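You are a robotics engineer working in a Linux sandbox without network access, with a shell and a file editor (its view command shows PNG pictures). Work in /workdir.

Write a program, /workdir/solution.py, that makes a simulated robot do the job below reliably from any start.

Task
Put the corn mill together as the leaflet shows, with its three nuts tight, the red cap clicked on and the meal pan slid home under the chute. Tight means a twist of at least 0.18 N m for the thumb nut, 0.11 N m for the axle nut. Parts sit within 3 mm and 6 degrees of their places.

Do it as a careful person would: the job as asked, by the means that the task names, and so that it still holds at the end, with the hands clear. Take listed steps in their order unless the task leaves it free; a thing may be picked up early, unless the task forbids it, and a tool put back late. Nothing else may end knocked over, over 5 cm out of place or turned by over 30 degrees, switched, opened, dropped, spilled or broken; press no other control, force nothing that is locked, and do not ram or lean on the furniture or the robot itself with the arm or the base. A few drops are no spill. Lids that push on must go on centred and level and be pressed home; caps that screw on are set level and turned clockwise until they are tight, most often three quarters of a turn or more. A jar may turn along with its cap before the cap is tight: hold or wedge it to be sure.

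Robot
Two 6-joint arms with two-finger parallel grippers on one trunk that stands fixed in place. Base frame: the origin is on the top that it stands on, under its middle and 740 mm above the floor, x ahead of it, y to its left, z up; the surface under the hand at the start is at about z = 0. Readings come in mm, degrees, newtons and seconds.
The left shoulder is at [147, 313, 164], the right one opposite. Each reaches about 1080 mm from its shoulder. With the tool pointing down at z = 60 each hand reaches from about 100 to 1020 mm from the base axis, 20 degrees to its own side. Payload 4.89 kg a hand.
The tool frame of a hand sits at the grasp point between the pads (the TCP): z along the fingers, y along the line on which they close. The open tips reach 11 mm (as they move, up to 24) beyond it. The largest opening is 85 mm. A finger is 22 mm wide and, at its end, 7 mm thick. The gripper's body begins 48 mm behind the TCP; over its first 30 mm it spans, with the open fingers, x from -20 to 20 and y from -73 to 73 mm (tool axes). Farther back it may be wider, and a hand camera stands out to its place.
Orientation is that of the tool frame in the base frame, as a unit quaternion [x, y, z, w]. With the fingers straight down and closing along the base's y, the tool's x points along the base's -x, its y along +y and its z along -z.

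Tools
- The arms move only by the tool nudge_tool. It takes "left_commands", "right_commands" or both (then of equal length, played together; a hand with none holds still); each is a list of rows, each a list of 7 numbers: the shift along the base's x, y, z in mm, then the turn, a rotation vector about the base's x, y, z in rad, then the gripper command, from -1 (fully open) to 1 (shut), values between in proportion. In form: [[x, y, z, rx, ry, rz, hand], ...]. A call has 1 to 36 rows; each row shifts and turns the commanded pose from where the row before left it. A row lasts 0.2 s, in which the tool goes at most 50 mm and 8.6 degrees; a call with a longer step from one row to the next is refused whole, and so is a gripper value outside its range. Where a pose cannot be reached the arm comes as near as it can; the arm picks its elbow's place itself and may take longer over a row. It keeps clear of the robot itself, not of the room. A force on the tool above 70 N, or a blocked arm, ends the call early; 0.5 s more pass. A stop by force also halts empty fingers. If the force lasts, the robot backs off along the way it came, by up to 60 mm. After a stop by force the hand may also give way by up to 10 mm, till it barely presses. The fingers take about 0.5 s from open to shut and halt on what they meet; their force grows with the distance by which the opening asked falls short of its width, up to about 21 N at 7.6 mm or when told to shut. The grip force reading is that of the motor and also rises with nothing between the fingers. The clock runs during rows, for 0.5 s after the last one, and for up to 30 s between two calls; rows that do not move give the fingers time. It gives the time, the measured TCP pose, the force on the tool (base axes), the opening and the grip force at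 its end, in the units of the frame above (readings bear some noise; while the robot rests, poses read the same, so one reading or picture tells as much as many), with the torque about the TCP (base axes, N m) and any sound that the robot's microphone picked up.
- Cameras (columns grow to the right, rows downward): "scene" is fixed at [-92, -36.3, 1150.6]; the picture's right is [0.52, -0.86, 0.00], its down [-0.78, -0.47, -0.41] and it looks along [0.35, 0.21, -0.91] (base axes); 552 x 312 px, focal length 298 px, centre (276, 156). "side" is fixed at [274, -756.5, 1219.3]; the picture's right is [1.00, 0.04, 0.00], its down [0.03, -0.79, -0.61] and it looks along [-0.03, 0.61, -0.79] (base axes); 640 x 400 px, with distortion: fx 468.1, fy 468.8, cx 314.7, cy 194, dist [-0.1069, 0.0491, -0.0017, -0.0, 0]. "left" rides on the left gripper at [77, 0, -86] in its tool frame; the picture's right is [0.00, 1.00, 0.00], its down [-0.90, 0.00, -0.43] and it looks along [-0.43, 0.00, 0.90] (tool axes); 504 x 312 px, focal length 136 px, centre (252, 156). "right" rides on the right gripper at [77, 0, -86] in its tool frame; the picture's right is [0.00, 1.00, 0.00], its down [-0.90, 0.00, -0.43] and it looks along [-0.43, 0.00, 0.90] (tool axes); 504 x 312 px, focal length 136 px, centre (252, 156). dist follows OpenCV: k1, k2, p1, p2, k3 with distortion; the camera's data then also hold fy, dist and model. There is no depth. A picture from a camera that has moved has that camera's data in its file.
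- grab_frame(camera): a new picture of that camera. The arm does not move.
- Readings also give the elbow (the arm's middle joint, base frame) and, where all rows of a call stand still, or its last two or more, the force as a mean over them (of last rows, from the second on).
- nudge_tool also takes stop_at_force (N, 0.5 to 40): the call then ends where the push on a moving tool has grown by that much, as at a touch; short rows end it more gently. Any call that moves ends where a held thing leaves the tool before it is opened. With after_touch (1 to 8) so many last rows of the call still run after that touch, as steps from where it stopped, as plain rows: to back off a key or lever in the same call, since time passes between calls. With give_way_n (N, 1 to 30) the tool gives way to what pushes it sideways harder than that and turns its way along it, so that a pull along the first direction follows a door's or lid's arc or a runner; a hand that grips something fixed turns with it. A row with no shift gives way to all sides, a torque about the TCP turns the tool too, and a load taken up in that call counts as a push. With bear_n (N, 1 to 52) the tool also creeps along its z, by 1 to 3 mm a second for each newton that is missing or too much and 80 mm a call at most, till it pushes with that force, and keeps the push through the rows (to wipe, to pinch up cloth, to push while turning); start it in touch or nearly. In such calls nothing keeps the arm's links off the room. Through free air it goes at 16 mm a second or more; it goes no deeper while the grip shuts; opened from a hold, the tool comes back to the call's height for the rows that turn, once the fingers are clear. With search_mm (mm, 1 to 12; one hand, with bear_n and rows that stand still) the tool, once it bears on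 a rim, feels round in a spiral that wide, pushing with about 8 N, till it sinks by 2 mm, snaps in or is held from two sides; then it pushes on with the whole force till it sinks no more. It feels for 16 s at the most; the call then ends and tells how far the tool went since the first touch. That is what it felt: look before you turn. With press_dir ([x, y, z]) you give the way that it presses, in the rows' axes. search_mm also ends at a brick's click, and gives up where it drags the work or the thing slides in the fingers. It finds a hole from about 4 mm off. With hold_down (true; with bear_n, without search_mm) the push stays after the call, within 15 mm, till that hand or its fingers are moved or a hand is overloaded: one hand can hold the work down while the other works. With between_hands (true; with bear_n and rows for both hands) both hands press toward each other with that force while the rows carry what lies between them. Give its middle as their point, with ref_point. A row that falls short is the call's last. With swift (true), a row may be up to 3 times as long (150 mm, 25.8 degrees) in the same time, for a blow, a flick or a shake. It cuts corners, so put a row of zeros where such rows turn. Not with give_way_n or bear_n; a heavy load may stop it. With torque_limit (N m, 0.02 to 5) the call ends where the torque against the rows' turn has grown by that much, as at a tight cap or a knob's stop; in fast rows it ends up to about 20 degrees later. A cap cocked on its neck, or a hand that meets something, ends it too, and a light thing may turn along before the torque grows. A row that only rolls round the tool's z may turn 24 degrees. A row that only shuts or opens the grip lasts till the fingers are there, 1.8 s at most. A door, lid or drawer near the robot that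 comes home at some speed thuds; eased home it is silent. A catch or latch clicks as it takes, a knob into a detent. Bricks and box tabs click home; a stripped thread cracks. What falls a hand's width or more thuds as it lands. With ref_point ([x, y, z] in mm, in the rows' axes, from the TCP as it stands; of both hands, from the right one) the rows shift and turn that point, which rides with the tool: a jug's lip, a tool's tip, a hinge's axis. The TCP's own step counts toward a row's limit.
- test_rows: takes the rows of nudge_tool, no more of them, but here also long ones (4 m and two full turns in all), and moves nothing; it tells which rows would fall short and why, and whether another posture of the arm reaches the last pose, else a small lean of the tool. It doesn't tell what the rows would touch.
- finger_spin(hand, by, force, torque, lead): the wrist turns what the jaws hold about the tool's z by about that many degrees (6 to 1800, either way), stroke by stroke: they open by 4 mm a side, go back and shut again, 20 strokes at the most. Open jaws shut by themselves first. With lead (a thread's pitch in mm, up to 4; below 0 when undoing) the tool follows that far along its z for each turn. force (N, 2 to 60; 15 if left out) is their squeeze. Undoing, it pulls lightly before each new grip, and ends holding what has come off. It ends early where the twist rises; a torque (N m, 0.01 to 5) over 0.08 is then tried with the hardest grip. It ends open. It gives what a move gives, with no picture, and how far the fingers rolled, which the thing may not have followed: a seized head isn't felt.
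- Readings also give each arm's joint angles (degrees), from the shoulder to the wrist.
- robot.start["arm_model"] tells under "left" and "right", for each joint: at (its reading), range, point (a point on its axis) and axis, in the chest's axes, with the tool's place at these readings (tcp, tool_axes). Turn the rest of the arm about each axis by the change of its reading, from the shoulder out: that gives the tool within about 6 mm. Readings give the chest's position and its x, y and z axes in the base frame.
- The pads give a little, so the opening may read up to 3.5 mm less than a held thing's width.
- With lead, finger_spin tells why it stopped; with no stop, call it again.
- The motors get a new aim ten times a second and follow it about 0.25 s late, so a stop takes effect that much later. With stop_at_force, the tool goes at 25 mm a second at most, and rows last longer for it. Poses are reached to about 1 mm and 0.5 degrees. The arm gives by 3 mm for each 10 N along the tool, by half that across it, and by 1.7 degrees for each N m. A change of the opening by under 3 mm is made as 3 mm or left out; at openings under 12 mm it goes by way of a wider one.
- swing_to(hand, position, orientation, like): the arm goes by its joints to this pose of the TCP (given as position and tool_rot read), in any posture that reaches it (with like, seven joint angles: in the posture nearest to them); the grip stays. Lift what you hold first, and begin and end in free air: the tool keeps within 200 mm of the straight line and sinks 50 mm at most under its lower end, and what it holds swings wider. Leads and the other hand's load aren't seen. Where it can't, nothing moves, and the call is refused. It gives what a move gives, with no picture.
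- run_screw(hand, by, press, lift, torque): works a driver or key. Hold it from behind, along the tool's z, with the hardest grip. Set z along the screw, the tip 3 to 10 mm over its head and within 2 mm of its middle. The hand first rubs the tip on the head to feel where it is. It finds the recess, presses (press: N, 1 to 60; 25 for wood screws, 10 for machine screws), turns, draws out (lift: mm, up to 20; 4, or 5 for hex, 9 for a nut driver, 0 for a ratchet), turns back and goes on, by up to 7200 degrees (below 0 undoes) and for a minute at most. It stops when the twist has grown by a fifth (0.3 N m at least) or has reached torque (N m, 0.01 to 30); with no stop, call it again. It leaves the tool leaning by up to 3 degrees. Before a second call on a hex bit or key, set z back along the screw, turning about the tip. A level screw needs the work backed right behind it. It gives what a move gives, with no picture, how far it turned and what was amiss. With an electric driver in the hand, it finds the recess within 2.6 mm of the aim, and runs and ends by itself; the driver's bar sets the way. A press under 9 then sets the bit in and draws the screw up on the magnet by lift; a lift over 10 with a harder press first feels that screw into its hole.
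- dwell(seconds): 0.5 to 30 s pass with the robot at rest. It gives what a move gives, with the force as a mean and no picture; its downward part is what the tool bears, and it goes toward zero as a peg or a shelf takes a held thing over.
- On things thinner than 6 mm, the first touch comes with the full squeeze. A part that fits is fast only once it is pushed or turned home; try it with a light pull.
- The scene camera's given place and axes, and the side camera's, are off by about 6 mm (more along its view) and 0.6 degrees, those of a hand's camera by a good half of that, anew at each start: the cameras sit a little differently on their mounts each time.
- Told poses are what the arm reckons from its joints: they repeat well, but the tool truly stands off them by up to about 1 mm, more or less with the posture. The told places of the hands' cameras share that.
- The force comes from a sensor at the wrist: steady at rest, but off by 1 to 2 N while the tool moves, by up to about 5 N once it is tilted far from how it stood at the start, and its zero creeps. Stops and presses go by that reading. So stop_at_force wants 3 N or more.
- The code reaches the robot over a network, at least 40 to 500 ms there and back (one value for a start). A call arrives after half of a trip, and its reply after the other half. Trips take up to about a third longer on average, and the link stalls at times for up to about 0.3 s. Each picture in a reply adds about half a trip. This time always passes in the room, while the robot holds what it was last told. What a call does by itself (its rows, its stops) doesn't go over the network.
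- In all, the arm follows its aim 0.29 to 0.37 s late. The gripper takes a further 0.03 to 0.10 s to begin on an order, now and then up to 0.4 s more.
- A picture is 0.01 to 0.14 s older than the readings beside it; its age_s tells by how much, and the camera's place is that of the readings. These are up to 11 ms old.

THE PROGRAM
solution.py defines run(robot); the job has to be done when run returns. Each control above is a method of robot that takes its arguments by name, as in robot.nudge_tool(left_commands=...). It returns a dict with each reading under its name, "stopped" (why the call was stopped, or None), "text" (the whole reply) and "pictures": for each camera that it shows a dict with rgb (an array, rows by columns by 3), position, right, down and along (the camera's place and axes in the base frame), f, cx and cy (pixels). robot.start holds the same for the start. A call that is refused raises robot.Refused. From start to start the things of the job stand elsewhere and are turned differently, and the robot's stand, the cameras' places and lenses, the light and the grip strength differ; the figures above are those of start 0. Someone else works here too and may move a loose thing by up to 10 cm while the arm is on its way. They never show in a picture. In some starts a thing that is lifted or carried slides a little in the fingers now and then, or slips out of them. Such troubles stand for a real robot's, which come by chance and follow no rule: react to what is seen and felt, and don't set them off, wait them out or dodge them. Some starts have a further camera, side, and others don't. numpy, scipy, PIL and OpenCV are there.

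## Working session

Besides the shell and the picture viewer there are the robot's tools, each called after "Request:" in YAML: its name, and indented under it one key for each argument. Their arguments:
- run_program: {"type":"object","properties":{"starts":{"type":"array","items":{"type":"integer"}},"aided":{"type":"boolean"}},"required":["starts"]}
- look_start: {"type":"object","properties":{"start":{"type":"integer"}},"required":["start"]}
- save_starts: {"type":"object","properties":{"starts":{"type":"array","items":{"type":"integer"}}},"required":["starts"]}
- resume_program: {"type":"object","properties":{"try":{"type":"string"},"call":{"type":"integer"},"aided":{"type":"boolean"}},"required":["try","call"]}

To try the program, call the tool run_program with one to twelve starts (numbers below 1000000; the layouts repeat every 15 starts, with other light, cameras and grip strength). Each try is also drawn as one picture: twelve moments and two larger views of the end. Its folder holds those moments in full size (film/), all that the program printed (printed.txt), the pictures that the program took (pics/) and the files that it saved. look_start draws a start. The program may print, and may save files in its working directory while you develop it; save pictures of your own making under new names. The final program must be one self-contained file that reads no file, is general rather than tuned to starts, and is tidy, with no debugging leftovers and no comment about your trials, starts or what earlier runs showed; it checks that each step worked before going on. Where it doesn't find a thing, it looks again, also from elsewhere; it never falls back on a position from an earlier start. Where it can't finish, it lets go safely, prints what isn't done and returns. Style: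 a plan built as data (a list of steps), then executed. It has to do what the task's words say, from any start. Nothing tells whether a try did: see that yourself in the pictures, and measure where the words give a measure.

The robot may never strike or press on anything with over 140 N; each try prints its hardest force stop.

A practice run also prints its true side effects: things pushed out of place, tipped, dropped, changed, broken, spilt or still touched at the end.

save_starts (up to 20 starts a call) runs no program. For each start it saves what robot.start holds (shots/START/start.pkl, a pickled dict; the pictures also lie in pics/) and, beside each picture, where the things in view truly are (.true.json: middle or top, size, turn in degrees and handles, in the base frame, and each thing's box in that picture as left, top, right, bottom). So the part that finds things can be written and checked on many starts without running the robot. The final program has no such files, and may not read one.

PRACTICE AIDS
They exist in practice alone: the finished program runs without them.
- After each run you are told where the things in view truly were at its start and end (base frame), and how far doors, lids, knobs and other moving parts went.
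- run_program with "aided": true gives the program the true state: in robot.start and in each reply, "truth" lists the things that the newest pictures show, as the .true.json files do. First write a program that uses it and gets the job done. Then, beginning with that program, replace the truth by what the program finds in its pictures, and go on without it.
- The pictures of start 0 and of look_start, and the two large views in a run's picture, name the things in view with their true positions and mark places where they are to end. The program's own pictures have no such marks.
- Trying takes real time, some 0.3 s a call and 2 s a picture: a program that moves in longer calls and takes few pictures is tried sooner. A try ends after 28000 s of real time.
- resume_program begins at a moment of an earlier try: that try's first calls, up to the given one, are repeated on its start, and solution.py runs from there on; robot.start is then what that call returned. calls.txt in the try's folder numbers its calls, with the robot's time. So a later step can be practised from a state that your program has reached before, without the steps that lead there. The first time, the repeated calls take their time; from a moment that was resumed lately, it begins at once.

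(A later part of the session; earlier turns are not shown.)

```bash
cd /workdir; cat src/70_fit.py src/80_plan.py; cat dev/log.py dev/rec.py
```

```text
# ---------------------------------------------------------------- fitting a part to the mill

AXLE_TOP, AXLE_SHOULDER, STUD_TOP, PIN_TOP = 186.0, 173.0, 116.0, 210.5
SEAT_PLAY, SLIDE_PLAY = 2.5, 5.0
PAN_START = -35.0
ROLL_A_ROW, ROLL_MARGIN = 23.5, 12.0
TWIST_A_DEGREE, TWIST_TO_SPARE, LEAST_TWIST_TO_SPARE = 0.013, 0.11, 0.035
CAP_PUSHES = (18, 34)


@dataclass
class Step:
    """One part's fitting.

    seat and yaw place the part in the mill's frame. Its foot meets its axle, stud or pin at the height
    entry, and the hand takes it down to the height lowest: from there it falls, or a nut's thread begins.
    """
    kind: Kind
    skill: callable
    seat: tuple
    entry: float = 0.0
    lowest: float = 0.0
    yaw: float = 0.0
    pitch: float = 0.0
    twist: float = 0.0

    def __post_init__(self):
        self.lowest = max(self.lowest, self.seat[2])

    def seat_pose(self, mill):
        return mill @ pose(self.seat, self.yaw)

    def shifts(self, mill):
        """The places, relative to the seat, that the part goes through in the fingers."""
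        if self.kind is PAN:
            return [mill[:3, :3] @ by for by in ((0, 0, 0), (PAN_START, 0, 0), (PAN_START, 0, 45), (PAN_START, 0, 90))]
        low, high = self.seat[2] if self.pitch else self.lowest, self.entry + 20
        return [(0, 0, z - self.seat[2]) for z in np.linspace(low, high, int((high - low) / 30) + 2)]


def at_height(frame, z):
    return raised(frame, z - frame[2, 3])


def bring_over(cell, side, step, start):
    """Carries the held part to a pose over its seat, the way round that leaves the hand most room; returns the seat."""
    arm, mill = cell.arms[side], cell.mill_for[side]
    seats = alike(step.kind, step.seat_pose(mill))
    tools = tool_for(arm, seats)
    room = room_along(cell.space(side), tools, step.shifts(mill), open_width(step.kind))
    effort = length((joints_for(side, shifted(tools, start)) - arm.joints) * JOINT_COST)
    for best in np.argsort(np.nan_to_num(effort / 50 - np.minimum(room, 10), nan=np.inf))[:8]:
        path = cell.path(side, shifted(tools[best], start)) if room[best] > -4 else None
        if path is not None:
            cell.travel(side, path)
            return seats[best]
    raise Setback(f"the hand has no way to the seat of the {step.kind.name}")


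def approach(cell, side, step):
    """Brings the held part over its seat and measures it there; returns the seat."""
    seat = bring_over(cell, side, step, (0, 0, step.entry + 20 - step.seat[2]))
    view = measure_load(cell, side)
    return shifted(seat, pin_offset(cell, side, view)) if step.entry == PIN_TOP else seat


def pin_offset(cell, side, view):
    """How far the crank's pin stands from where it would with the crank pointing straight ahead."""
    arm, crank = cell.arms[side], cell.part(CRANK)
    straight = at_height(cell.mill_for[side], crank.pose[2, 3])
    others = cell.others(crank) + ([Thing(arm.load.kind, held_pose(arm))] if arm.load else [])
    seen = replace(crank, pose=straight @ pose(yaw=yaw_of(crank.pose) - yaw_of(straight)))
    for reach in (8, 3):
        seen = fit(seen, [view], (0.4, 0.4, 0.5, 0, 0, 6), others, reach=reach)
    if seen.match < 0.1:
        raise Setback("the crank cannot be made out")
    crank.pose = seen.pose
    return (carry(seen.pose, (PIN_SPAN, 0, 0)) - carry(straight, (PIN_SPAN, 0, 0))) * [1, 1, 0]


def sink(arm, z, edges):
    """Lowers the held part till its foot is at z or it meets something, most gently round the heights of the edges."""
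    foot = (arm.aim @ arm.load.pose)[2, 3]
    offset, poses = arm.aim[2, 3] - foot, []
    while foot > z:
        foot = max(foot - (1.6 if any(-2 < foot - edge < 7 for edge in edges) else 4.5), z)
        poses.append(at_height(arm.aim, foot + offset))
    stopped = poses and arm.follow(poses, stop_at_force=TOUCH)
    if not holds(arm):
        raise Setback(f"the {arm.load.kind.name} left the fingers")
    return bool(stopped)


def feel_down(arm, step):
    """Lowers the held part, feeling round wherever it catches; says whether it got down."""
    for _ in range(3):
        sink(arm, step.lowest - 1.5, (step.entry, AXLE_SHOULDER, step.lowest))
        caught_at = foot_of(arm)
        if caught_at < step.lowest + SEAT_PLAY:
            return True
        arm.stay(3, bear_n=8, search_mm=4)
        if foot_of(arm) > caught_at - 3.5:
            break
    return foot_of(arm) < step.lowest + SLIDE_PLAY


def thread_on(arm, step, seat):
    """Takes the held part down over its axle, stud or pin, trying other turns of it if it goes on the square sleeve."""
    on_square = step.kind in (CONE, WORM, COLLAR, CRANK)
    for turn in (0, 6, -6, 13, -13, 21, -21) if on_square else (0, 0):
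        arm.align(tool_for(arm, at_height(seat @ pose(yaw=turn), step.entry + 4)))
        if feel_down(arm, step):
            if turn:
                arm.move(tool_for(arm, arm.aim @ arm.load.pose @ pose(yaw=-turn)))
            return
        if arm.move(raised(arm.aim, step.entry + 7 - foot_of(arm)), 12, stop_at_force=TUG):
            break
    raise Setback(f"the {step.kind.name} does not go on")


def slip_on(cell, side, step):
    """Slips a part over the axle, a stud or the pin, down to its seat."""
    arm, seat = cell.arms[side], approach(cell, side, step)
    thread_on(arm, step, seat)
    if not sink(arm, step.lowest - SLIDE_PLAY - 2, [step.lowest]):
        raise Setback(f"nothing bears the {step.kind.name} at its seat")
    let_go(cell, side)
    return seat


def drop_on(cell, side, step):
    """Takes a part down the axle as far as the hand can follow, and lets it slide the rest of the way."""
    arm, seat = cell.arms[side], approach(cell, side, step)
    thread_on(arm, step, seat)
    released = at_height(seat, foot_of(arm))
    let_go(cell, side)
    view = cell.look(side)
    down, up = (fit(Thing(step.kind, at), [view], standing(step.kind, 1, 3, 2), cell.fixed) for at in (seat, released))
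    if up.match > max(down.match, FOUND):
        raise Stuck(f"the {step.kind.name} hangs above its seat")
    return seat


def slide_in(cell, side, step):
    """Stands the pan between its rails and slides it to the stop."""
    arm, ahead = cell.arms[side], cell.mill_for[side][:3, 0]
    seat = bring_over(cell, side, step, PAN_START * ahead + 90 * UP)
    measure_load(cell, side)
    start = shifted(seat, PAN_START * ahead)
    arm.move(tool_for(arm, raised(start, 80)))
    come_down(arm, tool_for(arm, raised(start, 12)), 5)
    sink(arm, step.lowest - 1.5, [step.lowest])
    if foot_of(arm) > step.lowest + 4.2:
        raise Setback("the pan does not stand between its rails")
    arm.move(raised(arm.pose, 0.7))
    entry, goal = arm.aim, shifted(arm.aim, (5 - PAN_START) * ahead)
    near = shifted(goal, -12 * ahead)
    at_stop = arm.follow([*line(entry, near, 4), *line(near, goal, 1.5)], stop_at_force=TOUCH + 1)
    if not (at_stop and holds(arm)) or gap(held_pose(arm), seat) > 4:
        arm.move(entry, 10)
        raise Setback("the pan does not slide home")
    let_go(cell, side)
    return seat


def rolls(start, angle, pitch, step=ROLL_A_ROW):
    """Poses that turn the hand clockwise, seen from above, and follow a thread down."""
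    count = max(int(np.ceil(abs(angle) / step)), 1)
    return [raised(start, -pitch * turn / 360) @ pose(yaw=turn) for turn in np.linspace(0, angle, count + 1)[1:]]


def take_new_hold(arm, at):
    """Opens the fingers round the nut, winds the wrist back and grips again; returns the twist that reads with no load."""
    arm.open_to(arm.load.kind.hold.width + 8)
    slack, arm.aim = arm.twist, arm.pose
    centred = pose(at, yaw_of(arm.aim), 180)
    arm.follow([centred, *rolls(centred, min(ROLL_MARGIN - arm.roll_room[1], 0), 0)])
    arm.open_to(0)
    if not holds(arm):
        raise Setback(f"the {arm.load.kind.name} is not between the fingers")
    return slack


def tighten(arm, step, slack):
    """Turns on by small steps, never back, till the nut bears its twist with some to spare; returns the most that it bore."""
    most, goal = 0.0, step.twist + TWIST_TO_SPARE
    while most < goal and arm.roll_room[0] > ROLL_MARGIN + 20:
        turn = np.clip((goal - arm.twist + slack) / TWIST_A_DEGREE, 5, 20)
        if arm.follow(rolls(arm.aim, turn, step.pitch, 10)):
            break
        most = max(most, arm.twist - slack)
    return most


def screw_on(cell, side, step):
    """Sets a nut on its thread, runs it down and tightens it."""
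    arm, seat = cell.arms[side], approach(cell, side, step)
    thread_on(arm, step, seat)
    top = np.array([*(seat[:2, 3] + held_pose(arm)[:2, 3]) / 2, arm.pose[2, 3]])
    arm.load.pose = shifted(arm.load.pose, arm.load.pose[:3, 3] * [-1, -1, 0])
    needed = (step.lowest - step.seat[2]) / step.pitch * 360
    turned, resisted = 0.0, False
    while turned < 2 * needed:
        slack = take_new_hold(arm, top - UP * step.pitch * min(turned, needed) / 360)
        room = arm.roll_room[0]
        if resisted:
            resisted, most = False, tighten(arm, step, slack)
        else:
            resisted, most = bool(arm.follow(rolls(arm.aim, room - ROLL_MARGIN, step.pitch), torque_limit=0.07)), 0.0
        turned += max(room - arm.roll_room[0], 10)
        if most > step.twist + LEAST_TWIST_TO_SPARE:
            if turned < 0.6 * needed:
                raise Setback(f"the {step.kind.name} binds before it is down")
            let_go(cell, side)
            return seat
    raise Setback(f"the {step.kind.name} does not get tight")


def click_on(cell, side, step):
    """Sets the cap on the pin and presses it with the finger tips till it clicks."""
    arm, seat = cell.arms[side], approach(cell, side, step)
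    thread_on(arm, step, seat)
    over = pose((*held_pose(arm)[:2, 3], foot_of(arm) + CAP.height + 8 + tip_reach(0)), yaw_of(arm.aim), 180)
    let_go(cell, side)
    arm.move(raised(over, 5))
    arm.open_to(0)
    arm.align(over)
    arm.move(raised(over, -20), 2, stop_at_force=TOUCH)
    for push in CAP_PUSHES:
        arm.stay(5, bear_n=push)
        arm.move(raised(arm.pose, 8))
        arm.move(raised(over, -20), 1.5, stop_at_force=TOUCH)
    seated = arm.pose[2, 3] - tip_reach(0) - CAP.height < step.seat[2] + 2
    withdraw(cell, side)
    if not seated:
        raise Stuck("the cap does not click on")
    return seat


# ---------------------------------------------------------------- the job

STUDS = (STUD_SPAN, -STUD_SPAN)
PLAN = [
    Step(PAN, slide_in, (-73, 0, 10)),
    Step(THRUST_RING, drop_on, (0, 0, 63), AXLE_TOP, lowest=121),
    Step(SLEEVE, slip_on, (0, 0, 71), AXLE_TOP),
    Step(CONE, drop_on, (0, 0, 74), AXLE_TOP, lowest=124),
    Step(WORM, slip_on, (0, 0, 98), AXLE_TOP),
    Step(BURR_RING, slip_on, (0, 0, 80), AXLE_TOP, yaw=90),
    Step(HOPPER, slip_on, (0, 0, 92), AXLE_TOP, yaw=90),
    *(Step(SPACER, slip_on, (0, y, 97), STUD_TOP) for y in STUDS),
    *(Step(THUMB_NUT, screw_on, (0, y, 105), STUD_TOP, lowest=111, pitch=1.0, twist=0.18) for y in STUDS),
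    Step(COLLAR, slip_on, (0, 0, 136), AXLE_TOP),
    Step(CRANK, slip_on, (0, 0, 152), AXLE_TOP),
    Step(AXLE_NUT, screw_on, (0, 0, 173), AXLE_TOP, lowest=180, pitch=1.25, twist=0.11),
    Step(GRIP, slip_on, (PIN_SPAN, 0, 161), PIN_TOP),
    Step(CAP, click_on, (PIN_SPAN, 0, 202), PIN_TOP, lowest=205),
]
ATTEMPTS = 10


def fetch(cell, step):
    """Takes the step's part in a grasp in which it can be fitted; returns the side of the arm that holds it."""
    seats, shifts = alike(step.kind, step.seat_pose(cell.mill.pose)), step.shifts(cell.mill.pose)

    def plans_for(thing, things):
        return carries(thing, things, cell.joints, seats, shifts, all_round=step.pitch > 0)

    for _ in range(4):
        if not any(thing.kind is step.kind for thing in cell.loose):
            cell.survey()
        parts = [thing for thing in cell.loose if thing.kind is step.kind]
        if not parts:
            raise Stuck(f"the {step.kind.name} was not found")
        plan = cell.choose([plan for thing in parts for plan in plans_for(thing, cell.things)], shifts[-1])
        if plan:
            pick(cell, plan)
            return plan.side
        if not (any(stage(cell, part, lambda moved: plans_for(moved, cell.others(part))) for part in parts)
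                or any(stage(cell, thing) for thing in hindrances(cell, parts[0]))):
            break
    raise Stuck(f"the {step.kind.name} cannot be reached")


def carry_out(cell, step):
    """Does one step, beginning it anew after each setback; returns the side of the arm that did it."""
    cell.attempted.clear()
    for attempt in range(ATTEMPTS):
        try:
            if attempt:
                clear_hands(cell)
            side = fetch(cell, step)
            cell.fitted.append(Thing(step.kind, step.skill(cell, side, step), doubt=0))
            return side
        except Setback as setback:
            print(f"{step.kind.name}: {setback}")
    raise Stuck(f"the {step.kind.name} could not be fitted")


def stand_back(cell):
    """Leaves both hands empty and away from the mill."""
    try:
        clear_hands(cell)
        for side in SIDES:
            cell.make_way(side)
    except (Stuck, Setback) as reason:
        print(f"The hands could not be parked: {reason}")


def run(robot):
    cell, todo = Cell(robot), list(PLAN)
    try:
        cell.prepare()
        while todo:
            carry_out(cell, todo[0])
            todo.pop(0)
    except (Stuck, Setback) as reason:
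        print(f"Not done: {', '.join(step.kind.name for step in todo)} ({reason})")
    if cell.mill:
        stand_back(cell)
import traceback
LOG=open('log.txt','w',buffering=1); G={}
def say(*a): print(f"[{G['R'].rd['clock']:.0f}]",*a,file=LOG)
def print(*a,file=None,_p=print):
    if file: _p(*a,file=file)
    else: say('!!',*a)
def tru(kind,near):
    T=[t for t in G['R'].truth if t['name']==kind.name]
    return min(T,key=lambda t:length(true_pose(t)[:3,3]-near[:3,3])) if T else None
def diff(kind,est,frame=None):
    t=tru(kind,est)
    if not t: return 'no truth'
    P=true_pose(t); d=P[:3,3]-est[:3,3]
    if frame is not None: d=d@frame[:3,:3]
    return f"true-est {d.round(1)} yaw {wrap(yaw_of(P)-yaw_of(est),kind.period) if kind.period else 0:.1f} tilt {t['tilt']}/{lean_of(est):.1f}"
def wrapf(name,before=None,after=None):
    f=globals()[name]
    def g(*a,**k):
        s=before(*a,**k) if before else None
        r=f(*a,**k)
        if after: after(r,s,*a,**k)
        return r
    globals()[name]=g
def _pick0(cell,plan):
    thing=plan.thing
    G['R'].tag='pick '+thing.kind.name; say('PICK',thing.kind.name,thing.pose[:2,3].round(),plan.side,'lean %.0f'%(180-lean_of(plan.grasp)),'worth %.1f'%plan.worth,'park %.0f'%-plan.park[0],'call',G['R'].calls)
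def _pick1(r,s,cell,plan):
    a=cell.arms[plan.side]; say('  lifted w',a.width,'held',a.load.pose[:3,3],diff(a.load.kind,held_pose(a),a.pose))
wrapf('pick',_pick0,_pick1)
def _m0(cell,side): G['R'].tag='held '+cell.arms[side].load.kind.name; return cell.arms[side].load.pose.copy()
def _m1(r,s,cell,side):
    a=cell.arms[side]; say('  measured',(a.load.pose-s)[:3,3],'match %.2f'%G['match'],diff(a.load.kind,held_pose(a),a.pose))
wrapf('measure_load',_m0,_m1)
def _f1(r,s,*a,**k): G['match']=r.match
wrapf('fit',None,_f1)
def _s1(r,s,arm,z,edges):
    h=held_pose(arm); say('  sink to %.1f'%z,'stop' if r else 'free','foot',(h[:3,3]-G['c'].mill_for[arm.side][:3,3]*[1,1,0]).round(1),'F',arm.force,diff(arm.load.kind,h),G['R'].sound)
wrapf('sink',None,_s1)
def _t1(r,s,arm,step,slack): say('  tighten most %.2f'%r,'T',arm.twist,'slack',slack,'room %.0f'%arm.roll_room[0],diff(arm.load.kind,held_pose(arm)),G['R'].sound)
wrapf('tighten',None,_t1)
def _h0(arm,at): return (arm.roll_room[0],arm.twist,arm.force)
def _h1(r,s,arm,at):
    t=tru(arm.load.kind,held_pose(arm)); say('  hold: room was %.0f T %.2f'%s[:2],'F',s[2],'w',arm.width,'z %.1f/%.1f'%(arm.pose[2,3],at[2]),t and (t['foot_top_z'][0],t['yaw']))
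wrapf('take_new_hold',_h0,_h1)
def _p1(r,s,cell,side,view): say('  pin',r,'match %.2f'%G['match'],diff(CRANK,next(t for t in cell.fitted if t.kind is CRANK).pose))
wrapf('pin_offset',None,_p1)
_stay=Arm.stay
def stay(self,rows=1,**o):
    p=self.pose; r=_stay(self,rows,**o)
    if o: say('  stay',o,'moved',(self.pose-p)[:3,3].round(1),'z %.1f'%self.pose[2,3],'F',self.force,(r or '')[:70],diff(self.load.kind,held_pose(self)) if self.load else '',G['R'].sound)
    return r
Arm.stay=stay
def _c1(r,s,cell,step):
    G['R'].tag='done '+step.kind.name
    t=tru(step.kind,cell.fitted[-1].pose); m=cell.mill.pose
    say('DONE',step.kind.name,t and ((true_pose(t)[:3,3]-m[:3,3]*[1,1,0]).round(1),t['yaw'],t['tilt']),'call',G['R'].calls)
    pickle.dump(dict(cams={h:cell.cameras[h].correction for h in SIDES},mill=cell.mill.pose,mill_for=cell.mill_for,leaflet=cell.leaflet.pose,pts=cell.table_points,
       loose=[(t.kind.name,t.pose,t.match) for t in cell.loose],fitted=[(t.kind.name,t.pose) for t in cell.fitted],call=G['R'].calls,opening={h:cell.arms[h].opening for h in SIDES}),open(f'state{len(cell.fitted):02d}.pkl','wb'))
wrapf('carry_out',None,_c1)
_prepare=Cell.prepare
def prepare(self):
    G['c']=self
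    if 'STATE' in globals():
        S=pickle.loads(STATE); self.mill=Thing(MILL,S['mill'],doubt=0); self.mill_for=S['mill_for']; self.leaflet=Thing(LEAFLET,S['leaflet'],doubt=3); self.table_points=S['pts']
        for h in SIDES: self.cameras[h].correction=S['cams'][h]
        self.loose=[Thing(KINDS[n],p,m) for n,p,m in S['loose']]; self.fitted=[Thing(KINDS[n],p,doubt=0) for n,p in S['fitted']]; return
    G['R'].tag='cal'; _prepare(self)
    say('prepared',{h:self.mill_for[h][:3,3] for h in SIDES},len(self.loose),[(t.kind.name,round(t.match,2)) for t in self.loose if t.match<.45])
Cell.prepare=prepare
if 'STATE' in globals(): PLAN=PLAN[len(pickle.loads(STATE)['fitted']):]
_run=run
def run(robot):
    G['R']=Rec(robot)
    try: _run(G['R'])
    except Exception: say('CRASH',traceback.format_exc())
    say('END')
import pickle, time
np.set_printoptions(suppress=True,precision=2,linewidth=170)
KINDS={k.name:k for k in PARTS+[LEAFLET]}
def true_pose(t):
    P=pose((*t['centre'][:2],t['foot_top_z'][0]),t['yaw'])
    return {'meal pan':P@pose(yaw=90),'mill crank':P@pose((-16.5,0,0)),'leaflet':P@pose(yaw=90)@pose((-96.5,0,0))}.get(t['name'],P)
class Rec:
    """records pictures with readings"""
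    def __init__(s,robot):
        s.r=robot; s.start=robot.start; s.Refused=robot.Refused; s.n=0; s.calls=0; s.sound=''; s.rd={k:v for k,v in robot.start.items() if k!='pictures'}; s.tag=''; s.truth=robot.start.get('truth',[])
        for h in SIDES:
            if h in robot.start.get('pictures',{}): s.dump(h,robot.start['pictures'][h],'start')
    def dump(s,h,p,tag):
        pickle.dump(dict(side=h,picture=p,rd={k:v for k,v in s.rd.items() if k not in('text','truth','arm_model')},truth=s.truth,tag=tag),open(f'v{s.n:03d}.pkl','wb')); s.n+=1
    def grab_frame(s,camera):
        r=s.r.grab_frame(camera=camera); s.calls+=1; s.truth=r.get('truth',[]); s.dump(camera,r['pictures'][camera],s.tag); return r
    def __getattr__(s,name):
        def f(**k):
            r=getattr(s.r,name)(**k); s.calls+=1; s.sound=' '.join(l for l in r['text'].split('\n') if 'sound' in l or 'heard' in l or 'click' in l or 'thud' in l or 'crack' in l); s.sound and say('    SOUND',s.sound,[k for k in r if 'sound' in k or 'heard' in k]); s.rd.update({k:v for k,v in r.items() if k!='pictures'}); s.truth=r.get('truth',s.truth); return r
        return f
```

```bash
cd /workdir; for s in 46 54; do echo == $s; grep -n -A200 -m1 -E "PICK (feed worm|cone burr)" runs/022_start$s/log.txt | tail -40 | cut -c1-200; done
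```

```text
== 46
20:[239] PICK cone burr [595. 155.] left lean 0 worth 12.6 park 160 call 97
21-[254]   lifted w 52.1 held [-0.36  0.   21.74] true-est [0.8 0.1 0.7] yaw -0.5 tilt 0/0.1
22-[258]   measured [-0.5   0.08 -0.05] match 0.29 true-est [ 1.6 -0.1  0.5] yaw -0.1 tilt 0/0.8
23-[270]   sink to 122.5 free foot [  0.5   0.8 122.3] F [ 0.1  0.4 -1.5] true-est [-1.6 -1.3 -0.3] yaw -0.2 tilt 1/0.4 
24-[274] DONE cone burr (array([ 0.2,  0.9, 74. ]), 0.0, 0) call 113
25-[274] PICK feed worm [159. 338.] right lean 10 worth 9.5 park 160 call 113
26-[311] !! feed worm: the feed worm was not gripped
27-[315] PICK feed worm [160. 337.] right lean 0 worth 4.8 park 160 call 124
28-[323] !! feed worm: the feed worm was not gripped
29-[327] PICK feed worm [159. 337.] right lean 0 worth 5.1 park 160 call 132
30-[335] !! feed worm: the feed worm was not gripped
31-[339] PICK feed worm [159. 337.] right lean 0 worth 4.4 park 160 call 140
32-[346] !! feed worm: the feed worm was not gripped
33-[350] PICK feed worm [159. 337.] right lean 0 worth 4.2 park 160 call 148
34-[359] !! feed worm: the feed worm was not gripped
35-[363] PICK feed worm [159. 337.] right lean 10 worth 13.8 park 160 call 156
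36-[381]   lifted w 34.6 held [ 3.72  0.   47.32] true-est [ 0.3 -0.6 -0.7] yaw -0.8 tilt 0/0.0
37-[381] !! feed worm: the feed worm does not sit in the fingers as it did
38-[392] PICK feed worm [158. 336.] right lean 0 worth 6.3 park 160 call 169
39-[401] !! feed worm: the feed worm was not gripped
40-[405] PICK feed worm [158. 336.] right lean 0 worth 4.7 park 160 call 177
41-[413] !! feed worm: the feed worm was not gripped
42-[417] PICK feed worm [159. 336.] right lean 0 worth 4.8 park 160 call 185
43-[424] !! feed worm: the feed worm was not gripped
44-[428] PICK feed worm [158. 336.] right lean 0 worth 5.7 park 160 call 193
45-[436] !! feed worm: the feed worm was not gripped
46-[436] !! Not done: feed worm, burr ring, corn hopper, stud spacer, stud spacer, thumb nut, thumb nut, spacing collar, mill crank, axle nut, crank grip, grip cap (the feed worm could not be fitted)
47-[454] END
== 54
20:[263] PICK cone burr [154. 338.] right lean 10 worth 11.7 park 160 call 109
21-[284] !! cone burr: the cone burr was not gripped
22-[287] PICK cone burr [155. 339.] right lean 10 worth 13.6 park 160 call 118
23-[304]   lifted w 51.2 held [ 1.07  0.   23.55] true-est [ 0.8  0.4 -0.2] yaw -1.1 tilt 0/0.1
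24-[304] !! cone burr: the cone burr does not sit in the fingers as it did
25-[314] PICK cone burr [155. 338.] right lean 10 worth 13.8 park 160 call 131
26-[326] !! cone burr: the cone burr was not gripped
27-[330] PICK cone burr [155. 339.] right lean 10 worth 13.6 park 160 call 139
28-[346]   lifted w 51.2 held [ 0.98  0.   24.53] true-est [0.5 0.7 0.5] yaw -1.3 tilt 0/0.1
29-[346] !! cone burr: the cone burr does not sit in the fingers as it did
30-[356] PICK cone burr [156. 339.] right lean 10 worth 13.8 park 160 call 152
31-[369] !! cone burr: the cone burr was not gripped
32-[372] PICK cone burr [155. 341.] right lean 10 worth 13.6 park 160 call 160
33-[389]   lifted w 51.2 held [ 0.95  0.   24.53] true-est [ 0.7  0.2 -0.4] yaw -2.9 tilt 0/0.1
34-[389] !! cone burr: the cone burr does not sit in the fingers as it did
35-[399] PICK cone burr [156. 341.] right lean 10 worth 13.6 park 160 call 173
36-[413]   lifted w 51.7 held [ 0.96  0.   24.36] true-est [ 0.6  0.4 -0.4] yaw 0.5 tilt 0/0.3
37-[413] !! cone burr: the cone burr does not sit in the fingers as it did
38-[423] PICK cone burr [156. 342.] right lean 10 worth 13.7 park 160 call 185
39-[437]   lifted w 51.2 held [ 0.52  0.   23.76] true-est [0.1 0.5 0.1] yaw -0.8 tilt 0/0.0
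40-[437] !! cone burr: the cone burr does not sit in the fingers as it did
41-[448] PICK cone burr [157. 342.] right lean 10 worth 13.6 park 160 call 197
42-[463]   lifted w 51.2 held [ 0.22  0.   24.41] true-est [ 0.8  0.1 -0.1] yaw -1.5 tilt 0/0.0
43-[463] !! cone burr: the cone burr does not sit in the fingers as it did
44-[474] PICK cone burr [156. 342.] right lean 10 worth 8.3 park 160 call 210
45-[486] !! cone burr: the cone burr was not gripped
46-[486] !! Not done: cone burr, feed worm, burr ring, corn hopper, stud spacer, stud spacer, thumb nut, thumb nut, spacing collar, mill crank, axle nut, crank grip, grip cap (the cone burr could not 
47-[504] END
```

```bash
cd /workdir; for s in 51 57; do echo == $s; cat runs/022_start$s/log.txt | cut -c1-200; done; for s in 49 52; do echo == $s;  grep -n -A200 -m1 -E "PICK thumb" runs/022_start$s/log.txt | grep -v hold: | cut -c1-200; done
```

```text
== 51
[79] prepared {'left': array([310.38, -19.81,  -0.08]), 'right': array([309.33, -20.61,  -0.08])} 16 []
[79] PICK meal pan [ 175. -498.] right lean 20 worth 13.7 park 45 call 46
[112]   lifted w 56.4 held [-10.64   0.    43.65] true-est [-0.1 -0.2  1.5] yaw 0.4 tilt 1/0.6
[112] !! meal pan: the meal pan does not sit in the fingers as it did
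[120] PICK meal pan [ 176. -499.] right lean 20 worth 14.2 park 45 call 59
[131]   lifted w 56.0 held [-4.89  0.   40.79] true-est [ 0.5 -0.2  0.8] yaw -0.2 tilt 1/0.5
[131] !! meal pan: the meal pan does not sit in the fingers as it did
[139] PICK meal pan [ 176. -498.] right lean 20 worth 14.1 park 45 call 72
[148]   lifted w 56.0 held [-4.95  0.   40.36] true-est [-0.1  0.3  0.7] yaw -0.3 tilt 1/0.8
[148] !! meal pan: the meal pan does not sit in the fingers as it did
[157] PICK meal pan [ 175. -498.] right lean 20 worth 14.1 park 45 call 85
[166]   lifted w 56.0 held [-4.85  0.   40.22] true-est [ 2.  -0.4  5. ] yaw 0.3 tilt 5/1.1
[166] !! meal pan: the meal pan does not sit in the fingers as it did
[176] PICK meal pan [ 175. -497.] right lean 20 worth 14.1 park 45 call 98
[186]   lifted w 56.0 held [-5.62  0.   41.46] true-est [ 8.9  0.2 15.8] yaw -0.3 tilt 22/1.2
[186] !! meal pan: the meal pan does not sit in the fingers as it did
[229] !! Not done: meal pan, thrust ring, square drive sleeve, cone burr, feed worm, burr ring, corn hopper, stud spacer, stud spacer, thumb nut, thumb nut, spacing collar, mill crank, axle nut, crank
[279] !! The hands could not be parked: there is no room to put the meal pan down
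[279] END
== 57
[79] prepared {'left': array([ 309.39, -120.31,    0.19]), 'right': array([ 310.29, -120.  ,    0.1 ])} 16 []
[79] PICK meal pan [ 186. -442.] right lean 20 worth 13.8 park 45 call 46
[106] !! meal pan: the right arm did not arrive: None
[106] PICK meal pan [ 186. -442.] right lean 20 worth 14.2 park 45 call 47
[117] !! meal pan: the meal pan was not gripped
[119] PICK meal pan [ 187. -442.] right lean 20 worth 14.2 park 45 call 54
[133]   lifted w 56.1 held [-10.33   0.    44.01] true-est [18.1 -0.6 26. ] yaw -0.6 tilt 39/0.2
[133] !! meal pan: the meal pan does not sit in the fingers as it did
[177] !! Not done: meal pan, thrust ring, square drive sleeve, cone burr, feed worm, burr ring, corn hopper, stud spacer, stud spacer, thumb nut, thumb nut, spacing collar, mill crank, axle nut, crank
[231] !! The hands could not be parked: there is no room to put the meal pan down
[231] END
== 49
64:[460] PICK thumb nut [453. 252.] left lean 0 worth 10.0 park 10 call 221
65-[475]   lifted w 27.6 held [-0.16  0.   28.75] true-est [ 0.  -0.4  0.2] yaw 0.0 tilt 1/0.0
66-[478]   measured [-0.59 -0.13 -0.05] match 0.65 true-est [ 0.1 -0.5  0. ] yaw 0.0 tilt 1/0.2
67-[482]   sink to 109.5 stop foot [  0.6  88.1 111.2] F [0.4 0.9 0.5] true-est [-0.2 -0.2 -0.2] yaw 0.0 tilt 0/0.2 
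76-[571]   tighten most 0.34 T 0.35 slack 0.01 room 287 true-est [0.  0.  0.1] yaw 0.0 tilt 0/0.0 
77-[575] DONE thumb nut (array([ -0.6,  87.9, 105. ]), 170.0, 0) call 269
78-[575] PICK thumb nut [ 146. -339.] left lean 10 worth 11.5 park 160 call 269
79-[596] !! thumb nut: the thumb nut was not gripped
80-[600] PICK thumb nut [ 145. -339.] left lean 10 worth 13.9 park 160 call 278
81-[612]   lifted w 27.6 held [ 0.85  0.   31.39] true-est [ 0.3  0.3 -0.1] yaw 0.0 tilt 1/0.2
82-[612] !! thumb nut: the thumb nut does not sit in the fingers as it did
83-[622] PICK thumb nut [ 145. -339.] left lean 10 worth 13.9 park 160 call 291
84-[633]   lifted w 27.6 held [ 0.97  0.   30.56] true-est [ 0.9 -0.4  0.1] yaw 0.0 tilt 1/0.0
85-[633] !! thumb nut: the thumb nut does not sit in the fingers as it did
86-[642] PICK thumb nut [ 144. -340.] left lean 10 worth 12.3 park 160 call 303
87-[654]   lifted w 27.6 held [ 0.75  0.   32.05] true-est [ 0.6  0.3 -0.2] yaw 0.0 tilt 1/0.1
88-[654] !! thumb nut: the thumb nut does not sit in the fingers as it did
89-[663] PICK thumb nut [ 143. -340.] left lean 10 worth 11.0 park 160 call 315
90-[674]   lifted w 27.6 held [ 0.74  0.   31.32] true-est [ 0.9 -0.6  0.5] yaw 0.0 tilt 0/0.1
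91-[674] !! thumb nut: the thumb nut does not sit in the fingers as it did
92-[684] PICK thumb nut [ 143. -340.] left lean 10 worth 10.8 park 160 call 327
93-[696]   lifted w 27.6 held [ 0.84  0.   31.49] true-est [ 0.4  0.5 -0.3] yaw 0.0 tilt 0/0.0
94-[696] !! thumb nut: the thumb nut does not sit in the fingers as it did
95-[705] PICK thumb nut [ 142. -340.] left lean 10 worth 9.5 park 160 call 339
96-[717]   lifted w 27.6 held [ 0.91  0.   30.8 ] true-est [ 0.7 -0.6 -0.1] yaw 0.0 tilt 0/0.0
97-[717] !! thumb nut: the thumb nut does not sit in the fingers as it did
98-[726] !! Not done: thumb nut, spacing collar, mill crank, axle nut, crank grip, grip cap (there is no room to put the thumb nut down)
99-[734] !! The hands could not be parked: there is no room to put the thumb nut down
100-[734] END
== 52
60:[405] PICK thumb nut [ 176. -328.] left lean 0 worth 5.6 park 160 call 200
61-[430] !! thumb nut: the thumb nut was not gripped
62-[433] PICK thumb nut [ 175. -328.] left lean 0 worth 9.7 park 160 call 210
63-[443]   lifted w 28.1 held [ 0.1   0.   29.22] true-est [-0.2 -0.3  0.2] yaw 0.0 tilt 1/0.0
64-[447]   measured [-0.1  -0.02 -0.01] match 0.75 true-est [-0.3  0.1  0.5] yaw 0.0 tilt 2/0.2
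65-[451]   sink to 109.5 stop foot [ -0.2  88.  111.3] F [1.4 0.6 0.2] true-est [-0.2 -0.2 -0.3] yaw 0.0 tilt 0/0.2 
75-[548]   tighten most 0.32 T 0.32 slack 0.0 room 290 true-est [ 0.   0.  -0.7] yaw 0.0 tilt 0/0.2 
76-[551] DONE thumb nut (array([ -0.5,  88.7, 105. ]), -90.0, 0) call 260
77-[551] PICK thumb nut [ 170. -401.] left lean 20 worth 10.4 park 10 call 260
78-[571] !! thumb nut: the thumb nut is no longer where it was
79-[656] PICK thumb nut [ 171. -401.] left lean 20 worth 11.8 park 10 call 300
80-[678] !! thumb nut: the thumb nut is no longer where it was
81-[766] PICK thumb nut [ 171. -401.] left lean 20 worth 11.8 park 10 call 340
82-[791] !! thumb nut: the thumb nut is no longer where it was
83-[879] PICK thumb nut [ 171. -401.] left lean 20 worth 11.8 park 10 call 380
84-[902] !! thumb nut: the thumb nut is no longer where it was
85-[988] PICK thumb nut [ 171. -401.] left lean 20 worth 11.8 park 10 call 420
86-[1018]   lifted w 28.1 held [ 2.38  0.   32.97] true-est [-0.1 -0.2 -0.7] yaw 0.0 tilt 0/0.1
87-[1018] !! thumb nut: the thumb nut does not sit in the fingers as it did
88-[1028] PICK thumb nut [ 169. -399.] left lean 20 worth 12.8 park 10 call 434
89-[1041]   lifted w 28.1 held [ 3.81  0.   32.3 ] true-est [ 0.4 -0.4  0.3] yaw 0.0 tilt 0/0.1
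90-[1041] !! thumb nut: the thumb nut does not sit in the fingers as it did
91-[1050] PICK thumb nut [ 169. -399.] left lean 20 worth 12.8 park 10 call 446
92-[1063]   lifted w 28.1 held [ 2.97  0.   32.4 ] true-est [0.9 0.2 0.3] yaw 0.0 tilt 0/0.1
93-[1063] !! thumb nut: the thumb nut does not sit in the fingers as it did
94-[1072] PICK thumb nut [ 168. -398.] left lean 20 worth 12.8 park 10 call 458
95-[1086]   lifted w 27.6 held [ 2.95  0.   32.78] true-est [ 1.1  0.2 -0.3] yaw 0.0 tilt 0/0.0
96-[1086] !! thumb nut: the thumb nut does not sit in the fingers as it did
97-[1095] PICK thumb nut [ 168. -398.] left lean 20 worth 12.8 park 10 call 470
98-[1095] !! thumb nut: the thumb nut is no longer where it was
99-[1187] PICK thumb nut [ 169. -398.] left lean 20 worth 11.8 park 10 call 508
100-[1218]   lifted w 28.1 held [ 3.65  0.   32.3 ] true-est [ 0.8  0.1 -0.4] yaw 0.0 tilt 0/0.0
101-[1218] !! thumb nut: the thumb nut does not sit in the fingers as it did
102-[1218] !! Not done: thumb nut, spacing collar, mill crank, axle nut, crank grip, grip cap (the thumb nut could not be fitted)
103-[1228] !! The hands could not be parked: there is no room to put the thumb nut down
104-[1228] END
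```

```bash
cd /workdir; ls runs/022_start46 | head -30; ls runs/022_start46/pics | head -20; sed -n 110,140p runs/022_start46/calls.txt | cut -c1-330
```

```text
calls.txt
film
film.png
log.txt
pics
printed.txt
solution.py
state01.pkl
state02.pkl
state03.pkl
state04.pkl
v000.pkl
v001.pkl
v002.pkl
v003.pkl
v004.pkl
v005.pkl
v006.pkl
v007.pkl
v008.pkl
v009.pkl
v010.pkl
v011.pkl
v012.pkl
v013.pkl
v014.pkl
v015.pkl
v016.pkl
v017.pkl
v018.pkl
000_left.json
000_left.png
000_right.json
000_right.png
000_scene.json
000_scene.png
000_side.json
000_side.png
004_left.json
004_left.png
007_left.json
007_left.png
009_left.json
009_left.png
012_left.json
012_left.png
015_left.json
015_left.png
017_left.json
017_left.png
110 270.1 s nudge_tool
111 271.6 s nudge_tool
112 273.8 s nudge_tool
113 274.2 s grab_frame
114 288.8 s nudge_tool
115 291.1 s nudge_tool
116 299.6 s nudge_tool
117 305.2 s nudge_tool
118 305.6 s grab_frame
119 307.5 s nudge_tool
120 308.9 s nudge_tool
121 309.3 s grab_frame
122 311.0 s nudge_tool
123 312.6 s nudge_tool
124 314.7 s nudge_tool
125 316.8 s nudge_tool
126 317.2 s grab_frame
127 319.1 s nudge_tool
128 320.5 s nudge_tool
129 320.9 s grab_frame
130 322.8 s nudge_tool
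131 324.5 s nudge_tool
132 326.8 s nudge_tool
133 328.4 s nudge_tool
134 328.9 s grab_frame
135 330.8 s nudge_tool
136 332.1 s nudge_tool
137 332.5 s grab_frame
138 334.6 s nudge_tool
139 336.4 s nudge_tool
140 338.7 s nudge_tool
```

```bash
cd /workdir; cat vt.py tools.py | head -120; cat t4.py t5.py | head -80
```

```text
"""offline vision harness"""
import glob,pickle,sys,time,json
exec(''.join(open(f).read() for f in sorted(glob.glob('/workdir/src/[1-3]*.py'))))
from tools import save,grid,up
np.set_printoptions(suppress=True,precision=2,linewidth=160)
KINDS={k.name:k for k in PARTS+[LEAFLET]}
def J(rd,h): return np.array(rd[h+'_joint angles'],float)[[0,1,3,4,5,6]]
def load_view(f,cams):
    d=pickle.load(open(f,'rb')); h=d['side']; rd=d['rd']
    v=View(d['picture'],cams[h],robot_balls(h,J(rd,h),J(rd,OTHER[h]),rd[h+'_gripper_width'])); v.truth=d['truth']; v.rgb=d['picture']['rgb']; v.side=h; v.tag=d['tag']; v.rd=rd
    v.tool=pose(rd[h+'_position']); v.tool[:3,:3]=Rotation.from_quat(rd[h+'_tool_rot']).as_matrix(); return v
def load_run(d):
    cams={h:Camera() for h in SIDES}; return [load_view(f,cams) for f in sorted(glob.glob(d+'/v[0-9]*.pkl'))],cams
def true_pose(t):
    P=pose((*t['centre'][:2],t['foot_top_z'][0]),t['yaw'])
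    return {'meal pan':P@pose(yaw=90),'mill crank':P@pose((-16.5,0,0)),'leaflet':P@pose(yaw=90)@pose((-96.5,0,0))}.get(t['name'],P)
def draw(v,things,k=3,box=None,meas=False,gain=1.):
    if box is None: box=(0,504,0,312)
    u0,u1,v0,v1=box; pad=cv2.copyMakeBorder(v.rgb,100,100,100,100,0)
    im=np.ascontiguousarray(up(pad[v0+100:v1+100,u0+100:u1+100],k))
    if gain!=1: im=(255*(im/255.)**(1/gain)).astype(np.uint8)
    for t in things:
        s=EdgeSight(v,t)
        if not len(s.edges): continue
        for q in (v.project(carry(t.pose,s.edges[:,:3]))+.5-[u0,v0])*k-.5: cv2.circle(im,tuple(np.round(q*16).astype(int).tolist()),10,(255,0,255),-1,cv2.LINE_AA,4)
    return im
def around(v,t,half,k,**kw):
    c=np.clip(v.project(carry(t.pose,(0,0,t.kind.height/2))),0,[503,311]).astype(int); return draw(v,[t],k,(c[0]-half,c[0]+half,c[1]-half,c[1]+half),**kw)
def calibrated(d):
    V,cams=load_run(d); m=Map(V[:2],4.); mill=m.candidates(MILL,1)[0]; leaf=[f for f in m.candidates(LEAFLET,8) if gap(f.pose,mill.pose)<400][0]; mills={}
    for h in SIDES:
        C=[v for v in V if v.side==h and v.tag=='cal']
        for views,reach in ((C[:6],5),(C[:8],2)): mill=fit(mill,views,standing(MILL,rise=.7),reach=reach,camera=cams[h])
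        mills[h]=mill
    return V,cams,mills,leaf
def truths(V):
    T=[]
    for v in V:
        for t in v.truth:
            if t['name']!='leaflet' and not any(t['name']==u['name'] and length(np.array(t['centre'])-u['centre'])<3 for u in T): T.append(t)
    return [Thing(KINDS[t['name']],true_pose(t)) for t in T]
def runs018():
    for d,c,m,l in pickle.load(open('/workdir/cal018.pkl','rb')):
        V,cams=load_run(d)
        for h in SIDES: cams[h].correction=c[h]
        yield d,V,[Thing(MILL,m['left']),Thing(LEAFLET,l)]
def closeups():
    for d,V,F in runs018():
        T=truths([v for v in V if v.tag in('cal','start')])
        for tag in dict.fromkeys(v.tag for v in V if '|' in v.tag):
            n,x,y=tag.split('|'); t=min([t for t in T if t.kind.name==n],key=lambda t:length(t.pose[:2,3]-[float(x),float(y)]))
            W=[v for v in V if v.tag==tag]
            if n=='meal pan' and d.endswith('21'): continue
            yield d,t,W,F+[u for u in T if u is not t]
import pickle, json, numpy as np, cv2, glob, os
from PIL import Image
def load(s):
    return pickle.load(open(f'/workdir/shots/{s}/start.pkl','rb'))
def truth(s):
    return json.load(open(f'/workdir/shots/{s}/pics/000_scene.true.json'))['things']
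def up(im,k,interp=cv2.INTER_CUBIC):
    return cv2.resize(im,None,fx=k,fy=k,interpolation=interp)
def save(name,im):
    Image.fromarray(np.ascontiguousarray(im)).save(f'/workdir/v/{name}.png')
def rd(p):
    return np.array(Image.open(p).convert('RGB'))
def grid(ims,cols):
    h=max(i.shape[0] for i in ims); w=max(i.shape[1] for i in ims)
    rows=(len(ims)+cols-1)//cols
    out=np.zeros((rows*h,cols*w,3),np.uint8)
    for k,i in enumerate(ims):
        out[(k//cols)*h:(k//cols)*h+i.shape[0],(k%cols)*w:(k%cols)*w+i.shape[1]]=i
    return out
def camR(p): return np.array([p['right'],p['down'],p['along']],float)
def ray(p,u,v):
    return camR(p).T@np.array([(u-p['cx'])/p['f'],(v-p['cy'])/p.get('fy',p['f']),1.])
def onz(p,u,v,z=0):
    d=ray(p,u,v); o=np.array(p['position'],float); return o+d*(z-o[2])/d[2]
def proj(p,X):
    q=(np.asarray(X,float)-np.array(p['position']))@camR(p).T
    x=q[...,0]/q[...,2]; y=q[...,1]/q[...,2]
    if 'dist' in p:
        k1,k2,p1,p2,k3=p['dist']; r=x*x+y*y; g=1+k1*r+k2*r*r+k3*r**3
        x,y=x*g+2*p1*x*y+p2*(r+2*x*x), y*g+p1*(r+2*y*y)+2*p2*x*y
    return np.stack([p['cx']+p['f']*x,p['cy']+p.get('fy',p['f'])*y],-1)
def ortho(p,x0,x1,y0,y1,res=1.,z=0):
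    X,Y=np.meshgrid(np.arange(x1,x0,-res),np.arange(y1,y0,-res),indexing='ij')
    uv=proj(p,np.stack([X,Y,np.full_like(X,z)],-1)).astype(np.float32)
    return cv2.remap(p['rgb'],uv[...,0],uv[...,1],cv2.INTER_CUBIC)
def pk(f): return pickle.load(open(f,'rb'))[0]
def crop(p,u0,u1,v0,v1,k,lines=(),flip=False,step=10,gain=1.):
    im=p['rgb'][v0:v1,u0:u1]
    if gain!=1: im=(255*(im/255.)**(1/gain)).astype(np.uint8)
    im=np.ascontiguousarray(up(im,k))
    for L in lines:
        col=(255,0,255)
        if isinstance(L,tuple): L,col=L
        q=(proj(p,L)+OFF-[u0,v0])*k
        if len(q)==1: cv2.circle(im,tuple(np.round((q[0]-.5)*16).astype(int)),40,col,1,cv2.LINE_AA,4)
        else: cv2.polylines(im,[np.round((q-.5)*16).astype(np.int32)],False,col,1,cv2.LINE_AA,4)
    for u in range(-(-u0//step)*step,u1,step):
        x=int((u-u0)*k); cv2.line(im,(x,0),(x,6),(0,255,255),1); cv2.putText(im,str(u),(x+2,14),0,.35,(0,255,255),1)
    for v in range(-(-v0//step)*step,v1,step):
        y=int((v-v0)*k); cv2.line(im,(0,y),(6,y),(0,255,255),1); cv2.putText(im,str(v),(8,y+4),0,.35,(0,255,255),1)
    return im
OFF=0.
def tri(obs):
    A=np.zeros((3,3)); b=np.zeros(3)
    for p,u,v in obs:
        d=ray(p,u,v); d/=np.linalg.norm(d); M=np.eye(3)-np.outer(d,d); A+=M; b+=M@p['position']
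    X=np.linalg.solve(A,b)
    return X,[np.round(proj(p,X)-[u,v],1) for p,u,v in obs]
def box(x0,x1,y0,y1,z0,z1):
    a=[[x0,y0],[x1,y0],[x1,y1],[x0,y1],[x0,y0]]
    return [np.array([[x,y,z] for x,y in a],float) for z in (z0,z1)]+[np.array([[x,y,z0],[x,y,z1]],float) for x,y in a[:4]]
def circ(c,r,z,n=48):
    a=np.linspace(0,2*np.pi,n+1); return np.c_[c[0]+r*np.cos(a),c[1]+r*np.sin(a),np.full(n+1,z)]
def plane_view(p,o,e1,e2,r1,r2,res):
    A,B=np.meshgrid(np.arange(r1[0],r1[1],res),np.arange(r2[0],r2[1],res))
    uv=(proj(p,np.array(o)+A[...,None]*np.array(e1)+B[...,None]*np.array(e2))-.5).astype(np.float32)
from vt import *
ims=[]
for s in (35,38,40,44):
    d=f'runs/019_start{s}'; V,cams=load_run(d); S=pickle.load(open(d+'/state10.pkl','rb'))
    for h in SIDES: cams[h].correction=S['cams'][h]
    mill=Thing(MILL,S['mill']); F=[Thing(KINDS[n],p) for n,p in S['fitted']]
    out=[]
    D=[v for v in V if v.tag.startswith('done')][:10]
    for i,v in enumerate(D):
        t=F[i]; t=replace(t,pose=t.pose)
        a=fit(t,[v],(1,1,1,0,0,3),[mill,*F[:i]],reach=2)
        b=fit(replace(t,pose=raised(t.pose,{1:55,3:48}.get(i,12))),[v],(1,1,3,0,0,3),[mill,*F[:i]],reach=2)
        out.append('%s %.2f/%.2f sh%.1f'%(t.kind.name[-6:],a.match,b.match,EdgeSight(v,t,[mill,*F[:i]]).share))
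        if s==38: ims.append(around(v,a,60,2))
    print(s,' | '.join(out))
    if s==38:
        for v in V:
            if v.tag in('held corn hopper',): 
                t=[t for t in v.truth if t['name']=='corn hopper'][0]; big=draw(v,[Thing(HOPPER,true_pose(t))],2)
save('done',np.vstack([np.hstack(ims[:5]),np.hstack(ims[5:])])); save('hop',big)
from vt import *
for s in (35,38,40,44):
    d=f'runs/019_start{s}'; V,cams=load_run(d); S=pickle.load(open(d+'/state10.pkl','rb'))
    for h in SIDES: cams[h].correction=S['cams'][h]
    out=[]
    for v in V:
        if v.tag.startswith('held'):
            k=KINDS[v.tag[5:]]; T=[t for t in v.truth if t['name']==k.name]
            if not T: continue
            t=min(T,key=lambda t:length(np.array(t['centre'])-v.tool[:3,3])); P=true_pose(t)
            if k in (HOPPER,BURR_RING,CRANK,PAN): 
                pads=v.tool@pose((0,0,tip_reach(k.hold.width)-4))
                r=fit(Thing(k,P),[v],(.3,.2,2.5,0,3,.3),reach=5,pivot=pads); out.append('%s %.2f dz %.1f tilt %.1f'%(k.name[-6:],r.match,r.pose[2,3]-P[2,3],lean_of(r.pose)))
    print(s,' | '.join(out))
```

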